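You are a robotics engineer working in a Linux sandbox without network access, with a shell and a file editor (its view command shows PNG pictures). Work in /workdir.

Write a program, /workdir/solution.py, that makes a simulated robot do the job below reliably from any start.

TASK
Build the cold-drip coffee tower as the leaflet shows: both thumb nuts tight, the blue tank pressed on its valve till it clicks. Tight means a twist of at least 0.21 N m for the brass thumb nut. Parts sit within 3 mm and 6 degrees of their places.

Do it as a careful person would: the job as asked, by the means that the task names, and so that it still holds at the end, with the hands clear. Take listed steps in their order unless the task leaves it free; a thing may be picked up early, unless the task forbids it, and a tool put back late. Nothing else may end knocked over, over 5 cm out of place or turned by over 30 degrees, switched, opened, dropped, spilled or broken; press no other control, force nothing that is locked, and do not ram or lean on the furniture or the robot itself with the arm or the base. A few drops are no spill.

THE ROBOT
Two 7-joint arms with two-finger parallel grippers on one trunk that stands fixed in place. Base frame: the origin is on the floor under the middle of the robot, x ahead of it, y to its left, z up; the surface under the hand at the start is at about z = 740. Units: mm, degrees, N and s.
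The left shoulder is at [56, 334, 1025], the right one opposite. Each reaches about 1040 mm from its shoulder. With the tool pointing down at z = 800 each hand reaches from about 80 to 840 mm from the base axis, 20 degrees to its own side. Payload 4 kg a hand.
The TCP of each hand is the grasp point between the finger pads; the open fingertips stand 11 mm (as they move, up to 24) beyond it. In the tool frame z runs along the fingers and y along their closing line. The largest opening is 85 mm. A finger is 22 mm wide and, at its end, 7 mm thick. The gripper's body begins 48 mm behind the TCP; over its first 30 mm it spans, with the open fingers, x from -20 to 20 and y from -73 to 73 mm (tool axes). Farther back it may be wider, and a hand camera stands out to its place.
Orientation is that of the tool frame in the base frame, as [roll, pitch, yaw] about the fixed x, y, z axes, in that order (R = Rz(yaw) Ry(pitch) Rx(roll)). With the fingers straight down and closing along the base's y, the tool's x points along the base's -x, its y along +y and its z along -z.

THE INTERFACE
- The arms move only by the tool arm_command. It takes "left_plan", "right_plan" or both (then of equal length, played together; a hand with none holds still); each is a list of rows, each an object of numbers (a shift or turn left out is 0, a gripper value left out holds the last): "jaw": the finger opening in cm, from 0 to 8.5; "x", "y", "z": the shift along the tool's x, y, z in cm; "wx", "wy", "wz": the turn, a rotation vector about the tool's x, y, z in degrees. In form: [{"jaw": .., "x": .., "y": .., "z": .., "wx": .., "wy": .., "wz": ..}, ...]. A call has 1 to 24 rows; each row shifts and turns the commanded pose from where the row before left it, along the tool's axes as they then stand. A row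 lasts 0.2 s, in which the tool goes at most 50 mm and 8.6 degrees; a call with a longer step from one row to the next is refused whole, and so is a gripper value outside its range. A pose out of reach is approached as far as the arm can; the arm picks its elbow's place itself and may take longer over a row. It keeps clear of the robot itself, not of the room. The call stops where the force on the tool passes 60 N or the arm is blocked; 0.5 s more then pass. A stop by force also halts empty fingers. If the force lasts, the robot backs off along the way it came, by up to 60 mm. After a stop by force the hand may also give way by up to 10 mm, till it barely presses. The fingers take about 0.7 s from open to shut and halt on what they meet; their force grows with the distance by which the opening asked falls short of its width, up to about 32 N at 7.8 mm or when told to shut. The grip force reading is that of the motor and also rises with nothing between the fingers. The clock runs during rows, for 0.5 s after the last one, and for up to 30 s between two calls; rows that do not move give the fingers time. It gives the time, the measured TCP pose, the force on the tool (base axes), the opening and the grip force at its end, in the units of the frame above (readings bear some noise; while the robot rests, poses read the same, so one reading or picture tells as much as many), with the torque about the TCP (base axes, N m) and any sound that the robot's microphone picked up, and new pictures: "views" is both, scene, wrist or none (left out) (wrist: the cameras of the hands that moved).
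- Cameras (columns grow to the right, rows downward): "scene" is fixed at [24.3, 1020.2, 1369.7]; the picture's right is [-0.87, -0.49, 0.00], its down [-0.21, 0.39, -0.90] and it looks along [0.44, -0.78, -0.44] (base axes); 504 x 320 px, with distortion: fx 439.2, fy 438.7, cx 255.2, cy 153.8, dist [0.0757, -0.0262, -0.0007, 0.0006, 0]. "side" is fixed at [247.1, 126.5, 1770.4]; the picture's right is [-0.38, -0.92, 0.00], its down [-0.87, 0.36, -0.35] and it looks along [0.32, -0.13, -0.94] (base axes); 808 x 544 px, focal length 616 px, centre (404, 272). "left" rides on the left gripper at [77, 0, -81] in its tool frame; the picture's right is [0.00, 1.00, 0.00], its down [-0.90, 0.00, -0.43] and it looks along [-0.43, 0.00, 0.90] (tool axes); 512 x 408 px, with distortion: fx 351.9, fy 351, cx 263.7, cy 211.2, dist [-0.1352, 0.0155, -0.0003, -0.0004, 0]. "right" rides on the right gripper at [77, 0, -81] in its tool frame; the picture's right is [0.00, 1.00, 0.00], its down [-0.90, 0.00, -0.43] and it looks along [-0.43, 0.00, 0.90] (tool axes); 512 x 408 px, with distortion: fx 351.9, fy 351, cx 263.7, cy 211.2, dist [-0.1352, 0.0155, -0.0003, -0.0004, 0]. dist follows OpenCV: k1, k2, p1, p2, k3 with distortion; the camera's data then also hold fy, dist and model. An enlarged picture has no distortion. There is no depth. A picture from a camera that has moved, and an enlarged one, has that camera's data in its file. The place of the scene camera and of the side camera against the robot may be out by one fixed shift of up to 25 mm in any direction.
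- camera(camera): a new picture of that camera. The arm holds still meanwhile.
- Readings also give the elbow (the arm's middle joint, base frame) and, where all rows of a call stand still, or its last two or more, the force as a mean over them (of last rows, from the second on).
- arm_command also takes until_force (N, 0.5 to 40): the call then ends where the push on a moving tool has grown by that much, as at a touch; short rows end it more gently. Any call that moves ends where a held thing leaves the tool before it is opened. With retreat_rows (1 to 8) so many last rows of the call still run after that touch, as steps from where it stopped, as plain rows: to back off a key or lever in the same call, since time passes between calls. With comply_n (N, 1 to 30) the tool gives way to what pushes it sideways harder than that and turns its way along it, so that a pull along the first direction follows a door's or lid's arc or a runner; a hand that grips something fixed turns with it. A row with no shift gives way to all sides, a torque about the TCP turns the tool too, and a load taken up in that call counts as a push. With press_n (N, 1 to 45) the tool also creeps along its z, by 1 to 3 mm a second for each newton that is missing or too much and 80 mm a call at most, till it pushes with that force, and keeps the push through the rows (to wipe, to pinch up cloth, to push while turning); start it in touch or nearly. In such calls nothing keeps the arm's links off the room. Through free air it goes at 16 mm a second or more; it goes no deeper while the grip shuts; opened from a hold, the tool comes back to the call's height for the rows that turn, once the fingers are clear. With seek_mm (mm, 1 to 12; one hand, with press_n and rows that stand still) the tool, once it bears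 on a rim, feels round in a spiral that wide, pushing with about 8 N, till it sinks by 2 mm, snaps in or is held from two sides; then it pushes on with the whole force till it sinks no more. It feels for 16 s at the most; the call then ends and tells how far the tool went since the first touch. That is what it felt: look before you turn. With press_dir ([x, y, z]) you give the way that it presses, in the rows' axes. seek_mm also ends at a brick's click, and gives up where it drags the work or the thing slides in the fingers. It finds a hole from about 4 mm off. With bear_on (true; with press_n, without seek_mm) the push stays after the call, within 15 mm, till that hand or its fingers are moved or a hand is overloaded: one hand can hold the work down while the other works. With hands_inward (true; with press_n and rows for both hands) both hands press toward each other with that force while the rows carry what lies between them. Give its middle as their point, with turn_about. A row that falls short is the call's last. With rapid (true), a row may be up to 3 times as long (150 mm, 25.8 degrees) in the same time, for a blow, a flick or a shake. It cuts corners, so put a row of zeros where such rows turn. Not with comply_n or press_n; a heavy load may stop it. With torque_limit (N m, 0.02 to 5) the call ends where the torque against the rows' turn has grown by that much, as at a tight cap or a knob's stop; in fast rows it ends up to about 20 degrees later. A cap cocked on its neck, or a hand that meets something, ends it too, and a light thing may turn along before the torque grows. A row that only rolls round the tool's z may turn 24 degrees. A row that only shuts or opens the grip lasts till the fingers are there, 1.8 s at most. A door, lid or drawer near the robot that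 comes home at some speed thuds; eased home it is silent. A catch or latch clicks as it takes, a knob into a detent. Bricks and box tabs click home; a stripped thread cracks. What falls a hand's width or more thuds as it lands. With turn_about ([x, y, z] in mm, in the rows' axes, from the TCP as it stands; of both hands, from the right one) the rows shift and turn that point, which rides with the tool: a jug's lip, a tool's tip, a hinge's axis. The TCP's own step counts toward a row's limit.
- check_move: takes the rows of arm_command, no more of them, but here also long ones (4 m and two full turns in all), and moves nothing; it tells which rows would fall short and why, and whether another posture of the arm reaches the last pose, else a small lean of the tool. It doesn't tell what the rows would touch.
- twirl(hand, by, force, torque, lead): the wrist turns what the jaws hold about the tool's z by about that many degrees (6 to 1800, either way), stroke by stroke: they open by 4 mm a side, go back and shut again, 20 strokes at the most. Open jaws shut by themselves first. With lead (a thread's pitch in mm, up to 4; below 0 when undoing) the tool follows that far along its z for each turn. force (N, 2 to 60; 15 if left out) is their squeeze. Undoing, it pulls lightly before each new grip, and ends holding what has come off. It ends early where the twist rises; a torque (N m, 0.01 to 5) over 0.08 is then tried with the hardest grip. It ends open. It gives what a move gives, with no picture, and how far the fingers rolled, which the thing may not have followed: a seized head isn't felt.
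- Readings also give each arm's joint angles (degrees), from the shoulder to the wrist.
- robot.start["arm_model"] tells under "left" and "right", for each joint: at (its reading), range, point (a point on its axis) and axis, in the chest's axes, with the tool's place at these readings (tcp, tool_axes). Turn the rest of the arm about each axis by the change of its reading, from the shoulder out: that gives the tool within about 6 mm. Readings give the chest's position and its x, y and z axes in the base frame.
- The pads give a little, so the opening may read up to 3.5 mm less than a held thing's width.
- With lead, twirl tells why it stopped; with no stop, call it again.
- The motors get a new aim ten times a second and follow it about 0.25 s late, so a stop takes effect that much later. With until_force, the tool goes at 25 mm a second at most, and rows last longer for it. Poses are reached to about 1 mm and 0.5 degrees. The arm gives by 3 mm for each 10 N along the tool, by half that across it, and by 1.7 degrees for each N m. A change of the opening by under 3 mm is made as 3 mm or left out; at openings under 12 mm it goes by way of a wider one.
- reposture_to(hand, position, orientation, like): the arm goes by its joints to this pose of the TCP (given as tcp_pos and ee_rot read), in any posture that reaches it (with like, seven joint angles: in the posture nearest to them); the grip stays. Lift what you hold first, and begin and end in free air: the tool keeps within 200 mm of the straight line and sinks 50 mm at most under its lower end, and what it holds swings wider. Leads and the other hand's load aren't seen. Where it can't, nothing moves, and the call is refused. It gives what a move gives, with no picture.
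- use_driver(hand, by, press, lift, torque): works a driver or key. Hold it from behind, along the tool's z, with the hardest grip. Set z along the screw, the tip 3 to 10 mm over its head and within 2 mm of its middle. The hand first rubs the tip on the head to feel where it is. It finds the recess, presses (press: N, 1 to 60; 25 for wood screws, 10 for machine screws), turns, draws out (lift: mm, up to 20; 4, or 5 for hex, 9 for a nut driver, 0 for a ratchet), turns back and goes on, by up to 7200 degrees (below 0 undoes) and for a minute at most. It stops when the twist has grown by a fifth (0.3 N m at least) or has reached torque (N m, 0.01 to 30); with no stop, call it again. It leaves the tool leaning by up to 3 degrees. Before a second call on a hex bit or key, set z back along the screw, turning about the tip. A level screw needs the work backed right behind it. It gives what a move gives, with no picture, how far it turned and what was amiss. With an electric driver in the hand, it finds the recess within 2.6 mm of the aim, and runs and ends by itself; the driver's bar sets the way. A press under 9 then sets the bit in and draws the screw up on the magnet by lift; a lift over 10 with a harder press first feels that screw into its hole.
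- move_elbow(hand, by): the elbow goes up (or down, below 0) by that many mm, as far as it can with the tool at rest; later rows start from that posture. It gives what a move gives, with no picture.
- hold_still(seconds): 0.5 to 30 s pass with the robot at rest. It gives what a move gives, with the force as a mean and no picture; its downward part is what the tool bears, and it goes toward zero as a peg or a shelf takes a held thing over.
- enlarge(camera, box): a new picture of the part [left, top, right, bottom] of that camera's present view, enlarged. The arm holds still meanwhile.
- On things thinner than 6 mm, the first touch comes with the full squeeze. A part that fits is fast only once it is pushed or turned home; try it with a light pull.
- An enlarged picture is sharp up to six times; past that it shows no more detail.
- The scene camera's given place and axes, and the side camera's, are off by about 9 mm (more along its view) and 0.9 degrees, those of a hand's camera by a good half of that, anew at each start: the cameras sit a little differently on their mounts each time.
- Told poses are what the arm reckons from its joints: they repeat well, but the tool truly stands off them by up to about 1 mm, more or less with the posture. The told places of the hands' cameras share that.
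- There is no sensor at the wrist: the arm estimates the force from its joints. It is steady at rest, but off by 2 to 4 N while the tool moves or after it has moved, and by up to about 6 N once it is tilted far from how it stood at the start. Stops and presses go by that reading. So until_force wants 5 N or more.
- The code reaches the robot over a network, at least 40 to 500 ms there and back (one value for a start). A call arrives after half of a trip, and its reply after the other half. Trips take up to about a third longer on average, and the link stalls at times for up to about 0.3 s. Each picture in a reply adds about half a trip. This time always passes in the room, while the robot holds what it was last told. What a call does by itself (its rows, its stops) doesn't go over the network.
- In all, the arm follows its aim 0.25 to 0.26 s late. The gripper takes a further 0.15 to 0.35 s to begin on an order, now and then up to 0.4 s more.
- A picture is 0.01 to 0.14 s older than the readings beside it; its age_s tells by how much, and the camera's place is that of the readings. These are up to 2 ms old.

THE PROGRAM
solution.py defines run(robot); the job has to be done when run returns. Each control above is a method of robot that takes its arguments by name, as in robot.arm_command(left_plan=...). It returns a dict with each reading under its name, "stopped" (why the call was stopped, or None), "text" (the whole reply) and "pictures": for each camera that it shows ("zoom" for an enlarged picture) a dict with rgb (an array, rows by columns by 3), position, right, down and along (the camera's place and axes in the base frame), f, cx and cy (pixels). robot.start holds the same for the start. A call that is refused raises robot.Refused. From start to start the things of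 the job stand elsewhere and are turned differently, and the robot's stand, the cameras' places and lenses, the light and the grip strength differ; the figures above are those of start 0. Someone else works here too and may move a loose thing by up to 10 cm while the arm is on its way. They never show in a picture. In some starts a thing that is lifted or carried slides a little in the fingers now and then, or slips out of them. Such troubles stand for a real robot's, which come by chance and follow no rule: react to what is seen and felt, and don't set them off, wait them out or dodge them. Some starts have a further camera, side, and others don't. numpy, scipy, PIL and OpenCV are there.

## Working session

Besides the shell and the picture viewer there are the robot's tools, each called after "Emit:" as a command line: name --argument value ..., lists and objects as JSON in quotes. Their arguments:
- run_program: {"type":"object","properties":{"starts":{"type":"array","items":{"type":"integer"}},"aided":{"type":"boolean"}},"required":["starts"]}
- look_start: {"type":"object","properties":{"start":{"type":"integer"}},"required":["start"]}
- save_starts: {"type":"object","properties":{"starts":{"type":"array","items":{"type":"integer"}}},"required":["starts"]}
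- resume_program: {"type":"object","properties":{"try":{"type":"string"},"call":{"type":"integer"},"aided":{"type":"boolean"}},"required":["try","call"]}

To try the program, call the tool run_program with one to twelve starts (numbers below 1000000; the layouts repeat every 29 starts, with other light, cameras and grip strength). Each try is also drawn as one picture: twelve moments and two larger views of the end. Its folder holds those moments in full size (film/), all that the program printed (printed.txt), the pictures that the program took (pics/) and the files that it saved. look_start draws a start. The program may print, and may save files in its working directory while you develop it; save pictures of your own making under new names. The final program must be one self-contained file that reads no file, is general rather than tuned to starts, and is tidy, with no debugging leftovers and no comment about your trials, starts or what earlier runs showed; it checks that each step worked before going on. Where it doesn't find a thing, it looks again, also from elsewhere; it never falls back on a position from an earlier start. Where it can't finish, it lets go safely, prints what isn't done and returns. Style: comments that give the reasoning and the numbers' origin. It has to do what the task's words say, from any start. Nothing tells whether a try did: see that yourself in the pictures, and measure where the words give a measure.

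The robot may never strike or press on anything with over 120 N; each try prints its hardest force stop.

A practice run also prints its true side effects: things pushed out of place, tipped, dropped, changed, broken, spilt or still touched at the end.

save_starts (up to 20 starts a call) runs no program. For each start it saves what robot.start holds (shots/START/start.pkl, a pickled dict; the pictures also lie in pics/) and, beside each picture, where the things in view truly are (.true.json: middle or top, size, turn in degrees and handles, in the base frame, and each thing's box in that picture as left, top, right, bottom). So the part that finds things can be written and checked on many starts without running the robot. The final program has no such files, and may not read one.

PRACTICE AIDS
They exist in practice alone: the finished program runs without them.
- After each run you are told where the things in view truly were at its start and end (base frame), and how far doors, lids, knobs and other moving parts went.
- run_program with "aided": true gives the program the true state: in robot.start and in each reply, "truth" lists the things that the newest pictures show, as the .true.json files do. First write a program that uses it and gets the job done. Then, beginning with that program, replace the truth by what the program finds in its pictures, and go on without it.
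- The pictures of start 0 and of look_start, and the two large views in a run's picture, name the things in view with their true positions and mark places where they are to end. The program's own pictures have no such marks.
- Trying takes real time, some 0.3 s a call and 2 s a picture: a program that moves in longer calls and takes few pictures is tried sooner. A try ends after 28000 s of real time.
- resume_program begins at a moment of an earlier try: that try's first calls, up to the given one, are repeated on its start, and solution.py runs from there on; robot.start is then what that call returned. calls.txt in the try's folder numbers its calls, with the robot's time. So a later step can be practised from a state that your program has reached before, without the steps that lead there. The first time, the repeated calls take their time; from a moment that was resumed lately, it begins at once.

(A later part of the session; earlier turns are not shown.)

```bash
cd /workdir; cat src/e_find.py; cat src/z_dev.py
```

```text
# ------------------------------------------------------------------ survey

LIKELY = 0.4  # the least likeness in a survey; under FOUND, since any misfit of colour is taken off
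SURE = 0.8    # the edge match that ends a search; a model free to tilt finds more chance edges
CELL = 4.0    # the step of the search over the table, which covers both arms' reach
CELLS = np.stack(np.meshgrid(np.arange(240, 1100, CELL), np.arange(-760, 760, CELL), TABLE, indexing="ij"), -1)[:, :, 0]


def tint_misfit(kind, tint):
    """How far a colour is from a kind's, in units of its spread over lights and views."""
    spread = np.array([0.25, 0.06, 0.08]) + 0.2 * np.abs(kind.tint)
    return np.linalg.norm((tint - kind.tint) / spread)


def find_leaflet(views):
    """The leaflet stands at the back, facing the robot; it is found by its foot and sides."""
    points, tangents = standing("leaflet", (0, 0)).edges(np.zeros(3))
    places = grid(spaced(660, 1080, 7), spaced(-420, 420, 7), [0])
    best = -np.inf, None
    for yaw in spaced(-16, 16, 2):
        turn = spin(UP * yaw).T
        match = sum(view.edge_match(points[::2] @ turn + places[:, None], tangents[::2] @ turn, 2.5).mean(1)
                    for view in views if view.eye[0] > 650)
        best = max(best, (match.max(), standing("leaflet", places[match.argmax()], yaw)), key=lambda b: b[0])
    return best[1]


def peaks_of(score, spacing, count):
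    """The cells with the highest scores that are the highest for some cells round."""
    peaks = np.flatnonzero(score == cv2.dilate(score, np.ones((spacing, spacing))))
    return CELLS.reshape(-1, 3)[peaks[np.argsort(-score.flat[peaks])[:count]]]


def likely_places(views, name, count):
    """Where the downward views agree on circles like a kind's first two rims."""
    votes, seen = 0, 1.0
    for view in views:
        for x, radius, height, _ in KINDS[name].rims[:2]:
            if x == 0:
                pixels = view.project(CELLS + height * UP)
                match = view.circle_match(radius * view.focal / (view.eye[2] - TABLE - height))
                # The widening allows for the cameras' mounts, which may not be known yet.
                votes = votes + view.sample(cv2.dilate(match, np.ones((7, 7))) * view.clear, pixels)
                seen = seen + view.sample(view.clear, pixels)
    return peaks_of(cv2.GaussianBlur(votes / seen, (0, 0), 1), 9, count)


def examine(views, thing):
    """Fits a thing in the views that show it; returns its likeness, by edges and colour, and the thing."""
    shares = np.array([view.shows(thing.edges(view.eye)[0]) for view in views])
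    views = [views[i] for i in np.argsort(-shares)[:4] if shares[i] > 0.6]
    if views and thing.kind.oblong:
        thing = fit(views[:1], thing, SLIDE_TURN, [8, 8, 90])[0]
    twists = SLIDE_TURN if thing.kind.oblong else SLIDE
    fits = [(view, *fit([view], thing, twists, [10, 10, 2][:len(twists)])) for view in views]
    tints = [tint for tint in (view.tint(found) for view, found, _ in fits) if np.isfinite(tint).all()]
    if not tints:
        return -np.inf, thing
    match = sum(match for *_, match in fits) / (len(fits) + 0.3)
    place = np.median([found.place for _, found, _ in fits], 0)
    return match - 0.15 * tint_misfit(thing.kind, np.median(tints, 0)), replace(thing, place=place)


def find_things(views, names, known):
    """The likeliest choice of things of these names that overlap neither each other nor the known ones."""
    views = [copy(view).hide([body for thing in known for body in thing.bodies()]) for view in views]
    sightings = [examine(views, standing(name, place))
                 for name in sorted(set(names)) for place in likely_places(views, name, 8)]
    sightings = [(likeness - LIKELY, thing) for likeness, thing in sightings
                 if likeness > LIKELY and not any(thing.overlaps(other) for other in known)]
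    if not sightings:
        return []
    gains, things = zip(*sightings)
    rules = [([thing.name == name for thing in things], names.count(name)) for name in set(names)]
    rules += [([thing in pair for thing in things], 1) for pair in combinations(things, 2) if Thing.overlaps(*pair)]
    members, limits = zip(*rules)
    choice = milp(-np.array(gains), integrality=1, bounds=(0, 1), constraints=(np.array(members, float), 0, limits))
    return [thing for thing, chosen in zip(things, choice.x) if chosen > 0.5]


def find_tower(views, base):
    """The base of a tower that may have been pushed aside; its ring is hidden, so it is found by its outline."""
    def near(shift):
        guess = replace(base, place=base.place + shift)
        fullest = sorted(views, key=lambda view: -view.shows(guess.footing()))[:3]
        found, match = fit(fullest, guess, SLIDE_TURN, [40, 40, 20])
        return match - np.linalg.norm(found.place - base.place) / 500, found

    # With the fit's span this covers the 10 cm by which someone may move a thing.
    return max(map(near, grid([-70, 0, 70], [-70, 0, 70], [0])), key=lambda sighting: sighting[0])[1]


def odd_spots(views, known, count):
    """The strongest patches of edges that no known thing explains.

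    Only edges in all directions count, which leaves out the table's own borders.
    """
    votes, seen = 0, 0.5
    for view in views:
        view = copy(view).hide([body for thing in known for body in thing.bodies()])
        clear = cv2.erode(view.clear, np.ones((9, 9)))  # shadows and small errors of place
        edges = view.edge_field(0.6) * clear[..., None]
        strength = np.linalg.norm(edges, axis=2, keepdims=True)
        edges = cv2.GaussianBlur(np.dstack([edges, strength]) * (strength > 0.7), (0, 0), 11)
        pixels = view.project(CELLS + 18 * UP)
        weight = view.sample(clear, pixels)
        undirected = np.sqrt(abs(edges[..., 2] - np.hypot(edges[..., 0], edges[..., 1])))
        votes = votes + weight * view.sample(undirected, pixels)
        seen = seen + weight
    return peaks_of(cv2.GaussianBlur(votes / seen, (0, 0), 2), 21, count)


def best_rest(views, name, place, propped):
    """Tries the ways in which a part can stand or lie near a place; returns the best and its match.

    If there is something to prop it up, any tilt and up to 30 mm of height are tried too.
    """
    kind, shifts = KINDS[name], np.eye(6)[:3]

    def refined(thing):
        turns = thing.axes.T[:2 + kind.oblong]
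        twists = np.vstack([shifts, np.c_[0 * turns, turns]])
        for _ in range(2):  # its outline changes as it turns
            thing, match = fit(views, thing, twists, [1.5] * 3 + [5] * len(turns))
        # Upside down, a part can look like an upright one sunk into its floor.
        floor = place[2] if abs(thing.axes[2, 2]) > 0.99 else TABLE
        return thing, match - 0.25 * max(0, floor - thing.bottom - 1)

    def best_of(guesses, twists, spans, count):
        fits = sorted((fit(views, guess, twists, spans) for guess in guesses), key=lambda f: -f[1])
        return [refined(thing) for thing, _ in fits[:count]]

    def best(fits):
        """The fit that explains most: a tank fits as well upside down, but leaves its inner rim unexplained."""
        return max(fits, key=lambda f: (f[1] - FOUND) * sum(len(f[0].edges(view.eye)[0]) for view in views))

    if kind.oblong:
        # Its long edges give its direction, even if it leans or the place is at one of its ends.
        guesses = [standing(name, place, yaw, place[2] - TABLE + 10) for yaw in range(0, 180, 10)]
        board = best(best_of(guesses, shifts, [30, 30, 12], 4))[0]
        leans = grid([-36, -18, 0, 18, 36], [-36, -24, -12, 0, 12, 24, 36], [0]) if propped else [0 * UP]
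        guesses = [Thing(name, board.to_world([along, 0, 0]), spin(UP * board.yaw) @ spin(lean))
                   for along in (-55, 0, 55) for lean in leans]
        for guess in guesses:
            guess.place[2] += place[2] + 10 - guess.bottom
        return refined(best(best_of(guesses, shifts, [30, 30, 12], 6))[0])
    fits = []
    for tilt in (0, *kind.rests):
        azimuths = range(0, 360, 15) if tilt % 180 else [0]
        fits += best_of([lying(name, place, azimuth, tilt, place[2]) for azimuth in azimuths], SLIDE, [24, 24], 2)
    if propped and best(fits)[1] < SURE + 0.2:
        guesses = [lying(name, place, azimuth, tilt, place[2] + 15) for tilt in range(0, 181, 20)
                   for azimuth in np.linspace(0, 360, 1 + int(17 * np.sin(np.radians(tilt))), endpoint=False)]
        # Among so many guesses one fits well by chance, so these have to fit better.
        fits += [(thing, match - 0.08) for thing, match in best_of(guesses, shifts, [24, 24, 15], 8)]
    thing = best(fits)[0]
    if abs(thing.tilt - 90) < 10:  # end for end it may differ by little
        fits.append(refined(lying(name, thing.middle, thing.yaw + 180, 180 - thing.tilt, thing.bottom)))
    return best(fits)


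# ---- development hooks
import os, pickle, builtins, inspect, time as _time
_LOG = open('log.txt', 'w') if os.path.exists('.link') else None
np.set_printoptions(precision=2, suppress=True, linewidth=220)
def log(*a): builtins.print(*a, file=_LOG, flush=True)
def print(*a): log(f"  !! #{_state['n']}", *a); builtins.print(str(a[0])[:70]) if not str(a[0]).startswith('Looking') else 0; _abort(str(a[0]))
def _abort(text):
    if text.startswith('Starting afresh'):
        import traceback; log('\n'.join(l for l in traceback.format_exc().split('\n') if not l.startswith('    ') and ' in g' not in l)[-500:])
    if text.startswith('Starting afresh') and globals().get('ABORT'): raise KeyboardInterrupt
REC = dict(fits=[], survey=[]); TRUTH = {}; _state = dict(n=0, match=0)
def _short(n): return {'dark shelf board': 'dark board', 'pale shelf board': 'pale board'}.get(n, n.split()[-1])
def _note(r):
    seen = {}
    for t in r.get('truth', []): seen.setdefault(_short(t['name']), []).append(t)
    for n, ts in seen.items():
        if n == 'nut' and len(ts) < 2:
            old = TRUTH.get(n, [])
            if len(old) == 2: old.sort(key=lambda o: np.linalg.norm(np.array(o['centre']) - ts[0]['centre'])); old[0] = ts[0]
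            elif not old or np.linalg.norm(np.array(old[0]['centre']) - ts[0]['centre']) > 20: TRUTH[n] = old + ts
        else: TRUTH[n] = ts
class Spy:
    def __init__(s, robot): s._r = robot; s.start = robot.start; s.Refused = robot.Refused; _note(robot.start)
    def __getattr__(s, name):
        def f(**k):
            r = getattr(s._r, name)(**k); _state['n'] += 1; _note(r)
            if 'time' in r: _state['t'] = r['time']
            extra = [l for l in r['text'].split('\n') if l and not l.startswith(('stops so far', 'left_', 'right_', 'time', 'chest', 'left joints', 'right joints'))]
            extra = [l for l in extra if not l.startswith('hardest press')]
            if name == 'move_elbow': extra.append(f"by {k['by']:.0f}")
            if name not in ('enlarge', 'camera') and (extra or r['stopped']):
                h = k.get('hand') or ('left' if 'left_plan' in k else 'right')
                log(f"      #{_state['n']} {name} {[e.replace('the force on the tool changed by as much as was asked', 'touch').split(';')[0] for e in extra]} F", r.get(h + '_contact_force'), r.get(h + '_moment'), r.get(h + '_tcp_pos'), r.get(h + '_width'), r.get(h + '_joint angles') if name == 'twirl' else '')
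            return r
        return f
def _err(thing):
    if thing.name in ('post', 'stud') and 'base' in TRUTH:
        t = TRUTH['base'][0]; ts = [dict(t, centre=np.array(t['centre']) + x * heading(t['yaw'])) for x in (-70, 70)]
    else: ts = TRUTH.get(thing.name, [])
    if not ts: return None, None
    c = thing.to_world(UP * thing.kind.top / 2)
    t = min(ts, key=lambda t: np.linalg.norm(t['centre'] - c))
    return c - t['centre'], t
def _true(thing):
    e, t = _err(thing)
    return '' if t is None else f"err {e.round(1)} tilt {t['tilt']}" + (f" dyaw {wrap(2 * (thing.yaw - t['yaw'])) / 2:.1f}" if thing.kind.oblong else '')
def _pack(v): return dict(n=_state['n'], jpg=cv2.imencode('.jpg', v.rgb, [cv2.IMWRITE_JPEG_QUALITY, 97])[1], f=v.focal, c=v.centre, place=v.told_place, axes=v.told_axes, mount=v.arm.mount.copy(), clear=cv2.imencode('.png', v.clear.astype(np.uint8))[1], hand=v.arm.name)
_fit = fit
def fit(views, thing, twists, spans, *a, **k):
    found, match = _fit(views, thing, twists, spans, *a, **k); self = views[0]
    if len(views) > 1 or a or k: return found, match
    fr = inspect.currentframe(); who = []
    while fr.f_back and len(who) < 5:
        fr = fr.f_back
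        if fr.f_code.co_name != 'g': who.append(fr.f_code.co_name)
    if 'examine' not in who and 'best_rest' not in who and ('solve_mount' not in who or spans[0] == 1):
        ang = Rotation.from_matrix(found.axes @ thing.axes.T).as_rotvec(degrees=True)
        if who[0] not in ('solve_mount', 'sight_load', 'grip') and 'solve_mount' not in who: log(f"    #{_state['n']} fit {thing.name} {who[1] if who[0] == 'update' else who[0]} m={match:.2f} d={(found.place - thing.place).round(1)}" + (f" a={ang[2]:.2f}" if thing.kind.oblong else '') + f" {_true(found)}")
        _state['match'] = match
        REC['fits'].append(dict(_pack(self), who=who, name=thing.name, guess=(thing.place, thing.axes), found=(found.place, found.axes), match=match, twists=twists, spans=spans,
            tool=(self.arm.place, self.arm.axes), opening=self.arm.opening, truth=pickle.loads(pickle.dumps(TRUTH.get(thing.name if thing.name != 'post' else 'base')))))
    return found, match
def _wrap(cls, name, after=None, before=None):
    f = getattr(cls, name)
    def g(self, *a, **k):
        if before: before(self, *a, **k)
        r = f(self, *a, **k)
        if after: after(self, r, *a, **k)
        return r
    setattr(cls, name, g)
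_wrap(Job, 'install', before=lambda s, *a: log(f"== #{_state['n']} t={_state.get('t')} install", a))
_wrap(Job, 'plan', after=lambda s, m, part, seat, *a: m.arm and log(f"  SHUNT {part.name} {m.arm.name} {m.start.round()} -> {m.end.round()} jaw {m.opening:.0f} cost {m.cost:.1f}") if isinstance(m, Shunt) else m.arm and log(f"  plan {part.name} at {part.place[:2].round()} {m.arm.name} pitch {m.pitch} az {m.azimuth:.0f}->{m.end_azimuth:.0f} cost {m.cost:.1f}", '' if m.goal is seat else f'RELAY {m.goal.place[:2].round()} tilt {part.tilt:.0f}->{m.goal.tilt:.0f}'))
_wrap(Job, 'lower', after=lambda s, r, arm, pose, lead: log(f"  #{_state['n']} lower short {r:.1f} lateral {(arm.place[:2] - pose[:2]).round(1)} F {arm.reading('contact_force')}"))
def _route(s, r, arm, goal, jaw=None):
    j = np.array(arm.reading('joint angles')); d = j - posture(arm.side, arm.pose)[0]; e = arm.pose - goal; e[3] = wrap(e[3])
    if abs(e[[0, 1, 3, 4]]).max() > 4 or abs(d[[4, 5, 6]]).max() > 35: log(f"    #{_state['n']} route {arm.name} miss {e.round()} joints {j.round()} off {d.round()}")
_wrap(Job, 'route', after=_route)
_wrap(Arm, 'settle', after=lambda s, r, pose: (np.hypot(*(s.place - pose[:3])[:2]) > 0.3) and log(f"    #{_state['n']} settle left {s.place - pose[:3]}"))
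_wrap(Arm, 'seek', before=lambda s: _state.update(p=s.place), after=lambda s, r: log('  seek moved', s.place - _state['p'], s.readings['text'].split(chr(10))[0][:200], s.readings['stopped']))
_wrap(Arm, 'reposture', before=lambda s, pose: log(f"    #{_state['n']} reposture {s.name} elbow off", (s.reading('elbow') - posture(s.side, s.pose)[2]).round()))
def _h0(s, arm): _state['hold'] = arm.hold
def _h1(s, r, arm):
    p, a = _state.pop('hold'); log(f"    #{_state['n']} hold {arm.load.name} m={_state['match']:.2f}/{arm.match:.2f} d={(arm.hold[0] - p).round(1)} a={Rotation.from_matrix(arm.hold[1] @ a.T).as_rotvec(degrees=True).round(1)} {_true(arm.held())}")
_wrap(Job, 'check_hold', before=_h0, after=_h1)
def _sl(s, r, arm):
    if 'hold' not in _state: log(f"    #{_state['n']} in situ {arm.load.name} m={_state['match']:.2f}/{arm.match:.2f}", r and (r.place - arm.held().place).round(1), r and f"short {r.place[2] - TABLE - r.kind.seat:.1f} {_true(r)}")
_wrap(Job, 'sight_load', after=_sl)
_wrap(Job, 'plan_drag', after=lambda s, r: log('  drag', s.base.place.round(), round(s.base.yaw), '->', r[2][-1].place.round(), round(r[2][-1].yaw), r[0].arm.name, r[0].pitch, round(r[0].azimuth), [t.name for t in r[3]]))
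_wrap(Job, 'drag_base', after=lambda s, r, *a: log('  dragged to', s.base.place.round(), round(s.base.yaw)))
def _look(s, v, points=None, margin=0):
    if points is None: REC['survey'].append(dict(_pack(v), truth=pickle.loads(pickle.dumps(TRUTH))))
_wrap(Arm, 'look', after=_look)
def _surv(s, r, *a):
    es = [(t.name, np.linalg.norm(_err(t)[0]).round(1)) for t in s.others(*s.tower) if t.name != 'leaflet' and _err(t)[1]]
    log(f"  survey #{_state['n']} worst", sorted(es, key=lambda e: -e[1])[:2], 'tube', [t.place[:2].round() for t in s.things if t.name == 'tube']); log('  base', _true(s.base)); REC.setdefault('truth', pickle.loads(pickle.dumps(TRUTH)))
    REC.setdefault('maps', []).append((_state['n'], [(t.name, t.place, t.axes) for t in s.things])); REC.setdefault('states', []).append((_state['n'], [dict(vars(t), built=t in s.tower) for t in s.things], s.area))
def _odd(): return {k: [(t['centre'], t['tilt']) for t in v if t['tilt'] > 3 or 3 < t['foot_top_z'][0] - TABLE < 70] for k, v in TRUTH.items() if k != 'carafe' or v[0]['centre'][2] != 792 if any(t['tilt'] > 3 or 3 < t['foot_top_z'][0] - TABLE < 70 for t in v)}
_sv = Job.survey
def survey(self, *a):
    try: _sv(self, *a)
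    finally:
        if _odd(): log('  TRUTH odd', _odd())
Job.survey = survey
_wrap(Job, 'survey', after=_surv)
_br = best_rest
def best_rest(views, name, place, propped):
    t0 = _time.process_time(); t, m = _br(views, name, place, propped); log(f"  #{_state['n']} inspect {name} at {place.round()} {_time.process_time() - t0:.0f}s m={m:.2f} tilt {t.tilt:.0f} low {t.corners()[:, 2].min() - TABLE:.1f} {_true(t)}")
    REC.setdefault('inspect', []).append(dict(n=_state['n'], name=name, place=place, views=[_pack(v) for v in views], truth=_err(t)[1])); return t, m
_sm = solve_mount
def solve_mount(arm, mark, views):
    ok = _sm(arm, mark, views)
    d = np.array([_fit([v], mark, np.eye(6)[:3], [1, 1, 1])[0].place - mark.place for v in views])
    log(f"  mount {arm.name} {ok} on {mark.name} {arm.mount} rms {np.sqrt((d ** 2).mean(0))} {_true(mark)}"); return ok
_run = run
def run(robot):
    try: _run(Spy(robot))
    except KeyboardInterrupt: pass
    except Exception:
        import traceback; log('\n'.join(l for l in traceback.format_exc().split('\n') if not l.startswith('    ') and ' in g' not in l)[-700:]); builtins.print(traceback.format_exc().strip().split('\n')[-1][:200])
    import resource; log('end', _state['n'], _state['t'], f'{resource.getrusage(0).ru_maxrss // 1000}MB', {k: [(t['centre'], t['tilt']) for t in v] for k, v in TRUTH.items() if any(t['tilt'] > 2 for t in v)}); pickle.dump(REC, open('rec.pkl', 'wb'))
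```

```bash
cd /workdir; ls; ls tries 2>/dev/null | tail -5; cat dev/lg.sh; grep -h "inspect .* board" -r --include=log.txt . 2>/dev/null | awk '{print}' | sed 's/^ *//' | grep -v "^$" | wc -l
```

```text
__pycache__
dev
final.py
mk.sh
mont.py
mv.py
pics
runs
shots
show_truth.py
solution.py
src
start0
#!/bin/bash
# short digest of the logs of a run; misses of a search are only counted
for d in /workdir/runs/$1*; do echo "#### $(basename $d)"; grep -E "!!|dragged|inspect|== DROP|SHUNT|TRUTH|tilt [1-9][0-9]*->|Error|^end|False|leant|seek moved|blocked|passed its limit" $d/log.txt | grep -v "!!.*The tower stands" | sed 's/the [a-z]* arm stopped on its way\( up\)\?: stopped in row [0-9]* ([a-z ]*): the held thing left the tool.*/SLIP/; /on its way\( up\)\?: the held thing left/d; s/Looking again: //; s/ arm_command//; s/ F \[[^]]*\] \[[^]]*\]//; s/ time: .*//; s/\.0\b//g; s/\. / /g; s/\.\]/]/g; s/  */ /g; s/ 740\]/]/; s/ [0-9]*s m=/ m=/; s/inspect/ins/; s/ row [0-9]* at//; s/ low -\?0\(\.[0-9]\)\? / /' | awk '/ ins .* m=0\.[0-4]/{k++; next} {if(k){printf " (%d misses)\n",k; k=0} print}' | grep -vE "ins .* tilt [0-3] .* tilt 0( dyaw.*)?$" | uniq -f2 | cut -c1-${2:-130} | head -${3:-45}; done
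176
```

```bash
cd /workdir; cat src/a_model.py
```

```text
"""Builds the cold-drip coffee tower with the two hand cameras.

The table is surveyed, each camera's mount is calibrated, and the parts are
stacked in the leaflet's order. Every part is looked at before it is gripped,
in the hand, and in its seat, and the seat is confirmed by the depth at which
the part bears. A part that is moved, slips or falls over is searched for and
stood up again. Lengths are mm, angles degrees, forces N.

A hand's pose is (x, y, z, azimuth, pitch): the azimuth is the direction of the
camera's side of the gripper, and the pitch swings the fingertips that way. The
closing line stays level, so a part set down at the pitch it was picked with
stands upright.
"""
import re
from collections import Counter
from contextlib import contextmanager, suppress
from copy import copy
from dataclasses import dataclass, replace
from functools import lru_cache
from itertools import combinations

import cv2
import numpy as np
from scipy.ndimage import maximum_filter
from scipy.optimize import least_squares, milp
from scipy.spatial import ConvexHull
from scipy.spatial.transform import Rotation

TABLE = 740.0  # its height, as the task gives it


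class Trouble(Exception):
    """A step did not work out; the message says how."""


# ---------------------------------------------------------------- geometry

def wrap(angle):
    return (angle + 180) % 360 - 180


def heading(angle):
    """Level unit vectors for an array of azimuths."""
    a = np.radians(angle)
    return np.stack([np.cos(a), np.sin(a), 0 * a], -1)


def unit(v):
    return v / np.linalg.norm(v, axis=-1, keepdims=True)


def spin(rotvec):
    return Rotation.from_rotvec(rotvec, degrees=True).as_matrix()


def angle_about(a, b, axis):
    return np.degrees(np.arctan2((np.cross(a, b) * axis).sum(-1), (a * b).sum(-1)))


def angle_between(a, b):
    return np.degrees(np.arctan2(np.linalg.norm(np.cross(a, b), axis=-1), (a * b).sum(-1)))


def tool_axes(pose):
    """The tool's axes, as columns, for an array of poses."""
    out = heading(pose[..., 3])
    pitch = np.radians(pose[..., 4:5])
    x = out * np.cos(pitch) + UP * np.sin(pitch)
    z = out * np.sin(pitch) - UP * np.cos(pitch)
    return np.stack([x, np.cross(z, x), z], -1)


def moved(pose, shift):
    return pose + np.append(shift, [0, 0])


def grid(*axes):
    return np.stack(np.meshgrid(*axes, indexing="ij"), -1).reshape(-1, len(axes))


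def spaced(low, high, step):
    return np.linspace(low, high, int(np.ceil((high - low) / step)) + 1)


UP = np.array([0.0, 0.0, 1.0])

# ------------------------------------------------------------------- parts

ALL, NEAR, FAR = 0, 1, -1  # the half of a rim that the part itself leaves in view
POST = 70.0                # the posts stand this far to each side of the ring


@dataclass(frozen=True)
class Kind:
    """A part's shape in its own frame: origin under its middle, x along it."""
    solids: tuple        # (x, half length, half width, rounding, top)
    rims: tuple = ()     # circular edges (x, radius, height, half in view)
    walls: tuple = ()    # cylinders seen in outline (x, radius, bottom, top)
    lines: tuple = ()    # straight edges (from, to)
    profile: tuple = ()  # a round part's whole contour (radius, height), for when it has fallen
    rings: tuple = ()    # further circles on that contour and in its ends
    rests: tuple = ()    # tilts in which it can lie, or from which it drops onto its foot
    face: tuple = ()     # a circle on which its colour shows (x, radius, height)
    tint: tuple = ()     # log ratios of that colour to the table's: green, red/green, blue/green
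    width: float = 0.0   # its width where it is gripped
    tip: float = 0.0     # the fingertips' height over its foot
    offset: float = 0.0  # the grip's distance from its middle, camera side
    lean: float = 45.0   # the largest pitch that it can be seated with
    seat: float = 0.0    # its foot's height over the table in the tower
    lead: float = 0.0    # the way down from the first possible touch to the seat

    @property
    def oblong(self):
        return self.solids[0][1] > 0

    @property
    def top(self):
        return max(solid[4] for solid in self.solids)

    @property
    def radius(self):
        return max(np.hypot(s[1], s[2]) + s[3] for s in self.solids)

    @property
    def hub(self):
        """The height of the middle of its widest stretch."""
        heights = [z for radius, z in self.profile if radius > self.radius - 1]
        return (heights[0] + heights[-1]) / 2


def cylinder(radius, top, x=0.0):
    return x, 0.0, 0.0, radius, top


def outline(half_length, half_width, z):
    corners = [(half_length * a, half_width * b, z) for a, b in ((1, 1), (-1, 1), (-1, -1), (1, -1))]
    return tuple(zip(corners, corners[1:] + corners[:1]))


def at_posts(*features):
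    return tuple((x, *rest) for x in (-POST, POST) for rest in features)


# The sizes are the parts' own, measured in close pictures from several sides to about
# 0.2 mm. Each seat is the sum of the heights under it, less the depth of its spigot.
KINDS = {
    "base": Kind(
        face=(0, 21, 22), tint=(-0.8, 0.39, -0.33),
        solids=((0, 100, 55, 0, 22), cylinder(33, 29))
        + at_posts((0, 0, 11, 113), (0, 0, 8, 196), (0, 0, 4, 218)),
        rims=((0, 29.5, 29, ALL), (0, 33, 29, ALL))
        + at_posts((11, 22, NEAR), (11, 113, NEAR), (8, 195, ALL), (3, 218, ALL)),
        walls=at_posts((11, 22, 112), (8, 113, 195), (4, 196, 217)),
        lines=outline(100, 55, 22)),
    "post": Kind(
        solids=(cylinder(8, 218),),
        rims=((0, 3, 218, ALL), (0, 8, 195, ALL)),
        walls=((0, 8, 170, 195), (0, 4, 196, 217)), width=16, tip=160),
    "stud": Kind(  # what the pale board leaves in view of a post
        solids=(cylinder(4, 218),),
        rims=((0, 3.2, 218, ALL), (0, 4, 217, FAR)), walls=((0, 4, 208, 217),)),
    "carafe": Kind(
        profile=((27.3, 0), (28.5, 1.2), (28.6, 40), (28.7, 50), (28.4, 60)), rings=((28.5, 4), (25.3, 59.5)),
        rests=(90, 180),
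        face=(0, 14, 3), tint=(-0.15, -0.06, 0.04),
        solids=(cylinder(28.5, 60),),
        rims=((0, 28.5, 60, ALL), (0, 25.5, 59.3, ALL), (0, 26.2, 60, ALL), (0, 28.8, 50, ALL),
              (0, 28.8, 40, ALL), (0, 28.4, 1, NEAR)),
        width=57, tip=40, seat=22, lead=7),
    "funnel": Kind(
        profile=((24, 0), (25, 8), (28.5, 8), (28.5, 16)), rings=((5, 0), (25, 16)), rests=(78, 180),
        face=(0, 14, 6), tint=(-1.6, 0, 0.07),
        solids=(cylinder(28.5, 16),),
        rims=((0, 28.5, 16, ALL), (0, 25, 16, ALL), (0, 18, 8, FAR), (0, 5, 0, ALL),
              (0, 28.5, 8, NEAR)),
        width=57, tip=7.5, seat=74, lead=8),
    "dark board": Kind(
        face=(42, 14, 12), tint=(-0.5, 0.35, -0.3),
        solids=((0, 90, 29, 0, 12),),
        rims=((0, 22.4, 12, ALL),) + at_posts((8.5, 12, ALL)),
        lines=outline(90, 29, 12), width=58, tip=2, offset=22, seat=112, lead=106),
    "cup": Kind(
        profile=((20.5, 0), (22, 1.5), (22, 22), (27, 22), (27, 54)), rings=((23.7, 53.3),), rests=(77, 90, 180),
        face=(0, 14, 22), tint=(-0.8, 0.55, -0.78),
        solids=(cylinder(27, 54),),
        rims=((0, 27, 54, ALL), (0, 24, 53.2, ALL), (0, 24, 26.5, ALL), (0, 18.7, 21.5, FAR),
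              (0, 27, 21.5, NEAR)),
        width=54, tip=36, seat=102, lead=22),
    "filter": Kind(
        profile=((17.7, 0), (18, 2.5), (2.5, 2.5), (2.5, 29.5), (6.5, 29.5), (6.5, 40.3), (5.3, 41.5)),
        rests=(12, 107, 180),
        face=(0, 13, 3), tint=(-0.2, -0.03, 0.09),
        solids=(cylinder(18, 3), cylinder(6.4, 42)),
        rims=((0, 18, 3.7, ALL), (0, 6.5, 40.3, ALL), (0, 5.5, 41.4, ALL), (0, 6.5, 30.2, NEAR),
              (0, 17.5, 4.4, ALL)),
        walls=((0, 6.4, 30, 40),), width=13, tip=32, lean=5, seat=105.5, lead=51),
    "spreader": Kind(
        profile=((23, 0), (23.5, 7), (28.1, 7), (28.1, 15)), rings=((25, 15),), rests=(78, 180),
        face=(0, 21, 10), tint=(0.32, 0.04, -0.03),
        solids=(cylinder(28.1, 15),),
        rims=((0, 28.1, 15, ALL), (0, 25, 15, ALL), (0, 20, 6.5, FAR), (0, 28.1, 7, NEAR)),
        width=56, tip=6.5, seat=149, lead=7),
    "pale board": Kind(
        face=(42, 14, 12), tint=(0.45, 0.13, -0.35),
        solids=((0, 90, 29, 0, 12),),
        rims=((0, 8.4, 12, ALL),) + at_posts((4.5, 12, ALL)),
        lines=outline(90, 29, 12), width=58, tip=2, seat=196, lead=22),
    "nut": Kind(
        profile=((8.7, 0), (8.7, 4), (13.7, 4), (13.7, 14)), rings=((4.8, 0), (4.4, 14)), rests=(90, 180),
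        face=(0, 9.5, 14), tint=(-0.1, 0.3, -1.25),
        solids=(cylinder(14, 14),),
        rims=((0, 13.7, 14, ALL), (0, 4.4, 14, ALL), (0, 13.6, 4, NEAR)),
        width=28, tip=3, lean=0, seat=215, lead=3),
    "valve": Kind(
        profile=((2, 0), (8, 6), (8, 22), (18.8, 22), (18.8, 26), (7, 26), (7, 41), (5.7, 42)),
        rings=((7.1, 31.3), (7.1, 32.6)), rests=(57, 127, 180),
        face=(0, 13, 26), tint=(0, 0.05, -0.07),
        solids=(cylinder(19, 26), cylinder(7, 42)),
        rims=((0, 18.3, 26.8, ALL), (0, 5.8, 42.6, ALL), (0, 7, 41.3, NEAR), (0, 7.2, 32.3, NEAR),
              (0, 19, 26.2, NEAR)),
        walls=((0, 7, 26, 41),), width=14, tip=29, seat=186, lead=22),
    "tank": Kind(
        profile=((28.5, 0), (28.5, 66)), rings=((7.5, 0), (25.5, 65.5)), rests=(90, 180),
        face=(0, 14, 33), tint=(-0.6, -0.52, 0.42),
        solids=(cylinder(28.5, 66),),
        rims=((0, 28.5, 66, ALL), (0, 25.5, 65.3, ALL), (0, 28.5, 1, NEAR), (0, 25.5, 12, FAR)),
        walls=((0, 28.5, 0, 66),), width=57, tip=42, seat=212, lead=16),
    "lid": Kind(
        profile=((24.3, 0), (25, 7), (28.5, 7), (28.5, 11.2), (8, 12), (8, 22), (6, 24)), rests=(70, 150, 180),
        face=(0, 19, 12), tint=(-0.8, 0.4, -0.34),
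        solids=(cylinder(28.5, 12), cylinder(8, 24)),
        rims=((0, 28.5, 11, ALL), (0, 6, 24.1, ALL), (0, 8.1, 22.1, ALL), (0, 8, 12, NEAR),
              (0, 27.5, 12.2, ALL)),
        width=16, tip=14, seat=271, lead=7),
    "tube": Kind(
        face=(0, 11, 28), tint=(0.4, 0.13, -0.35),
        solids=(cylinder(14, 29),),
        rims=((0, 13.7, 28, ALL), (0, 8.5, 28, ALL))),
    "leaflet": Kind(
        solids=tuple((97 + d / 2, 97 - d / 2, 210, 0, 2 * d + 45) for d in range(0, 111, 22)),
        lines=(((0, -210, 0), (0, 210, 0)), ((0, -210, 0), (100, -210, 198)), ((0, 210, 0), (100, 210, 198)))),
}


@dataclass(eq=False)
class Thing:
    name: str
    place: np.ndarray  # the middle of its foot
    axes: np.ndarray
    fallen: bool = False

    @property
    def kind(self):
        return KINDS[self.name]

    @property
    def yaw(self):
        return np.degrees(np.arctan2(-self.axes[0, 1], self.axes[1, 1]))

    @property
    def tilt(self):
        return angle_between(self.axes[:, 2], UP)

    @property
    def middle(self):
        return self.to_world(UP * self.kind.top / 2)

    @property
    def bottom(self):
        return self.corners()[:, 2].min()

    @property
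    def width(self):
        """Its width between the fingers; a fallen part is taken where it is widest."""
        return 2 * self.kind.radius if self.fallen else self.kind.width

    @property
    def astray(self):
        """Whether it does anything but stand on the table."""
        return self.fallen or self.place[2] > TABLE + 2

    def is_at(self, seat):
        """Whether it is in a seat; on the seat's rim it would be, or seem, 3 mm or more away."""
        miss = self.place - seat.place
        if self.name == "nut":  # at any height on its thread
            miss[2] = max(miss[2], 0)
        return not self.fallen and np.linalg.norm(miss) < 2.8 and self.place[2] > seat.place[2] - 10

    def is_twin(self, other):
        """Whether another thing of about its size takes up the same room."""
        return abs(self.kind.radius - other.kind.radius) < 3 and np.linalg.norm(self.middle - other.middle) < 10

    def to_world(self, points):
        return self.place + np.asarray(points, float) @ self.axes.T

    def footing(self, index=0):
        """Points round the foot of one of its solids."""
        x, half_length, half_width, radius, _ = self.kind.solids[index]
        if radius:
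            return self.to_world([x, 0, 0] + radius * heading(spaced(0, 340, 20)))
        sides = [np.linspace(a, b, 20) for a, b in outline(half_length, half_width, 0)]
        return self.to_world([x, 0, 0] + np.vstack(sides))

    def bodies(self):
        """For each of its solids, points whose hull holds it."""
        if self.fallen:
            circles = [self.to_world(radius * heading(spaced(0, 340, 20)) + UP * z) for radius, z in self.kind.profile]
            return [np.vstack(pair) for pair in zip(circles, circles[1:])]
        return [np.vstack([self.footing(i), self.footing(i) + solid[4] * self.axes[:, 2]])
                for i, solid in enumerate(self.kind.solids)]

    def corners(self):
        return np.vstack(self.bodies())

    def overlaps(self, other):
        return any(next(a.gaps(np.vstack([b.middle, (b.middle + 3 * b.bodies()[0]) / 4])))[0].min() <= 0
                   for a, b in ((self, other), (other, self)))

    def gaps(self, points, posts_only=False):
        """For each of its solids: the points' level distance from it, and its top."""
        if self.fallen:
            spread = np.linalg.norm((self.corners() - self.middle)[:, :2], axis=1).max()
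            yield np.linalg.norm((points - self.middle)[..., :2], axis=-1) - spread, self.corners()[:, 2].max()
            return
        local = (points - self.place) @ self.axes
        for x, half_length, half_width, radius, top in self.kind.solids:
            if posts_only and x == 0:
                continue
            along = np.maximum(abs(local[..., 0] - x) - half_length, 0)
            across = np.maximum(abs(local[..., 1]) - half_width, 0)
            lean = abs(self.axes[2, :2]) @ [half_length, half_width]  # of a board that is propped up
            yield np.hypot(along, across) - radius, self.place[2] + top + lean

    def edges(self, eye):
        """Points on the edges that an eye there sees, and the edges' directions."""
        kind, eye = self.kind, (eye - self.place) @ self.axes
        rims, walls = kind.rims, kind.walls
        if self.fallen:
            rims = [(0, *circle, ALL) for circle in kind.profile + kind.rings]
            walls = [(0, radius, bottom, top) for (radius, bottom), (upper, top) in zip(kind.profile, kind.profile[1:])
                     if top > bottom + 2 and abs(upper - radius) < 1]
        points, tangents, lines = [], [], list(kind.lines)
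        for x, radius, z, half in rims:
            out = heading(np.linspace(0, 360, int(16 + 1.5 * radius), endpoint=False))
            rim = [x, 0, z] + radius * out
            seen = half * ((eye - rim) * out).sum(1) >= 0
            points.append(rim[seen])
            tangents.append(np.cross(UP, out[seen]))
        for x, radius, bottom, top in walls:
            distance = np.hypot(eye[0] - x, eye[1])
            if distance > 2 * radius:
                toward, aside = np.arctan2(eye[1], eye[0] - x), np.arccos(radius / distance)
                for out in heading(np.degrees([toward - aside, toward + aside])):
                    lines.append(([x, 0, bottom] + radius * out, [x, 0, top] + radius * out))
        for a, b in np.array(lines, float):
            count = int(np.clip(np.linalg.norm(b - a) / 5, 4, 24))
            points.append(np.linspace(a, b, count + 2)[1:-1])
            tangents.append(np.tile(unit(b - a), (count, 1)))
        points, tangents = np.vstack(points), np.vstack(tangents)
        if self.fallen:  # which of them it hides itself is found along the lines of sight
            x, y, z = (points[:, None] + unit(eye - points)[:, None] * np.geomspace(1, 60, 30)[:, None]).T
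            radii, heights = np.transpose(kind.profile)
            seen = (np.hypot(x, y) > np.interp(z, heights, radii, 0, 0) - 0.3).all(0)
            points, tangents = points[seen], tangents[seen]
        return self.to_world(points), tangents @ self.axes.T


def standing(name, xy, yaw=0.0, height=0.0):
    return Thing(name, np.array([xy[0], xy[1], TABLE + height], float), spin(UP * yaw))


def lying(name, xy, azimuth, tilt, floor=TABLE):
    """A round part with its middle over xy, tilted so that its foot points along the azimuth."""
    thing = Thing(name, np.zeros(3), spin(UP * azimuth) @ spin([0, -tilt, 0]), fallen=True)
    thing.place = np.append(xy[:2] - thing.middle[:2], floor - thing.bottom)
    return thing


# -------------------------------------------------------------------- hand

UPPER_ARM, FOREARM, WRIST = 420.8, 314.4, 309.5  # from the robot's arm model


def shoulder_of(side):
    """Where the arm model's first three axes meet; side is 1 for the left arm, -1 for the right."""
    return np.array([58.0, 335.0 * side, 1025.0])


def tip_length(opening):
    """How far the fingertips stand beyond the TCP; the linkage advances them as they shut."""
    return np.interp(opening, [10, 28, 40, 57, 70, 85], [24.3, 23.5, 22.3, 19.5, 16, 11])


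@lru_cache
def finger_points(opening, side):
    """One finger with its links and its half of the palm, in the tool frame."""
    inner, tip = opening / 2, tip_length(opening)
    knuckle = max(inner + 35, 69)
    # Cuts across it, from the palm to the tip: z, half thickness in x, least and greatest y.
    cuts = np.array([(-105, 20, 0, 38), (-90, 20, 0, knuckle), (-73, 20, 0, knuckle), (-48, 20, 0, inner + 35),
                     (tip - 45, 16, inner, inner + 35), (tip - 32, 13.5, inner, inner + 15),
                     (tip - 7, 11, inner, inner + 13), (tip, 11, inner, inner + 7)])
    layers = np.vstack([np.linspace(a, b, int((b[0] - a[0]) / 9) + 2)[1:] for a, b in zip(cuts, cuts[1:])])
    return np.vstack([grid([-half, 0, half], side * spaced(low, min(high, 75), 9), [z])
                      for z, half, low, high in layers])


def hand_points(openings):
    """Points on those faces of the hand that can come down on something."""
    def slab(x0, x1, half_width, *levels):
        return grid(spaced(x0, x1, 8), spaced(-half_width, half_width, 8), levels)

    ring = heading(spaced(0, 348, 12))
    body = [radius * ring + UP * z for radius, z in
            ((28, -105), (38, -105), (38, -125), (42, -150), (46, -190), (48, -240), (62, -275), (66, -310))]
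    fingers = [finger_points(opening, side) for opening in openings for side in (1, -1)]
    return np.vstack([*fingers, *body,
                      slab(63, 98, 14, -83), slab(35, 63, 10, -112),     # camera and its strut
                      slab(-55, -31, 18, -84), slab(-55, -55, 18, -122),  # cable box
                      slab(40, 80, 47, -145)])                            # the arm's vision module


def posture(side, pose, swivel=15):
    """Joint angles, shoulder-to-wrist distance, elbow and wrist for an array of poses.

    The elbow is taken as up and swivelled outward by some degrees, as the arm likes to stand.
    """
    axes = tool_axes(pose)
    shoulder = shoulder_of(side)
    wrist = pose[..., :3] - WRIST * axes[..., 2]
    stretch = np.linalg.norm(wrist - shoulder, axis=-1, keepdims=True)
    line = (wrist - shoulder) / stretch
    outward = unit(np.cross(UP, line))
    rise = np.cos(np.radians(swivel)) * np.cross(line, outward) + np.sin(np.radians(swivel)) * side * outward
    along = np.minimum((UPPER_ARM ** 2 - FOREARM ** 2 + stretch ** 2) / (2 * stretch), UPPER_ARM - 1)
    elbow = shoulder + along * line + np.sqrt(UPPER_ARM ** 2 - along ** 2) * rise
    upper, fore, fingers = unit(elbow - shoulder), unit(wrist - elbow), axes[..., 2]
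    hinges = [unit(np.cross(a, b)) for a, b in ((UP, upper), (upper, fore), (fore, fingers))]
    joints = np.stack([
        -side * np.degrees(np.arctan2(upper[..., 1], upper[..., 0])), angle_about(UP, upper, hinges[0]),
        side * angle_about(hinges[0], hinges[1], upper), angle_about(upper, fore, hinges[1]),
        side * angle_about(hinges[1], hinges[2], fore), angle_about(fore, fingers, hinges[2]),
        side * angle_about(hinges[2], -axes[..., 1], fingers)], -1)
    return joints, stretch[..., 0], elbow, wrist


def skew(thing, azimuth):
    """How far an azimuth is off a board's length, whichever end it points to."""
    return wrap(2 * (azimuth - thing.yaw)) / 2 * thing.name.endswith("board")


def pad_pose(point, azimuth, pitch, width, floor):
    """Poses with a point 11 mm in from each edge of the pads, or as low as they may go over a floor."""
    pose = np.stack(np.broadcast_arrays(0.0, 0.0, 0.0, azimuth, pitch), -1)
    axes = tool_axes(pose)
    spare = point[..., 2:] - 11 * abs(axes[..., 2, :]).sum(-1, keepdims=True) - floor - 2
    pose[..., :3] = point - np.minimum(spare, 0) * UP - (tip_length(width - 1) - 11) * axes[..., 2]
    return pose


def grip_pose(thing, azimuth, pitch):
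    """The poses that put the pads on a thing, for arrays of azimuths and pitches."""
    kind = thing.kind
    if thing.fallen:
        return pad_pose(thing.to_world(UP * kind.hub), azimuth, pitch, thing.width, thing.bottom)
    azimuth, pitch = np.broadcast_arrays(azimuth, pitch)
    pose = np.stack([0 * pitch, 0 * pitch, 0 * pitch, azimuth, pitch], -1).astype(float)
    axes = tool_axes(pose)
    # A pitched pad touches nearer its low corner, so that it still covers flat parts.
    corner = np.minimum(7, pitch / 5)[..., None]
    height = kind.tip + (11 - corner) * np.sin(np.radians(pitch))[..., None]
    offset = kind.offset * heading(azimuth - skew(thing, azimuth))
    pose[..., :3] = (thing.place + height * UP + offset
                     + corner * axes[..., 0] - tip_length(kind.width - 1) * axes[..., 2])
    return pose
```

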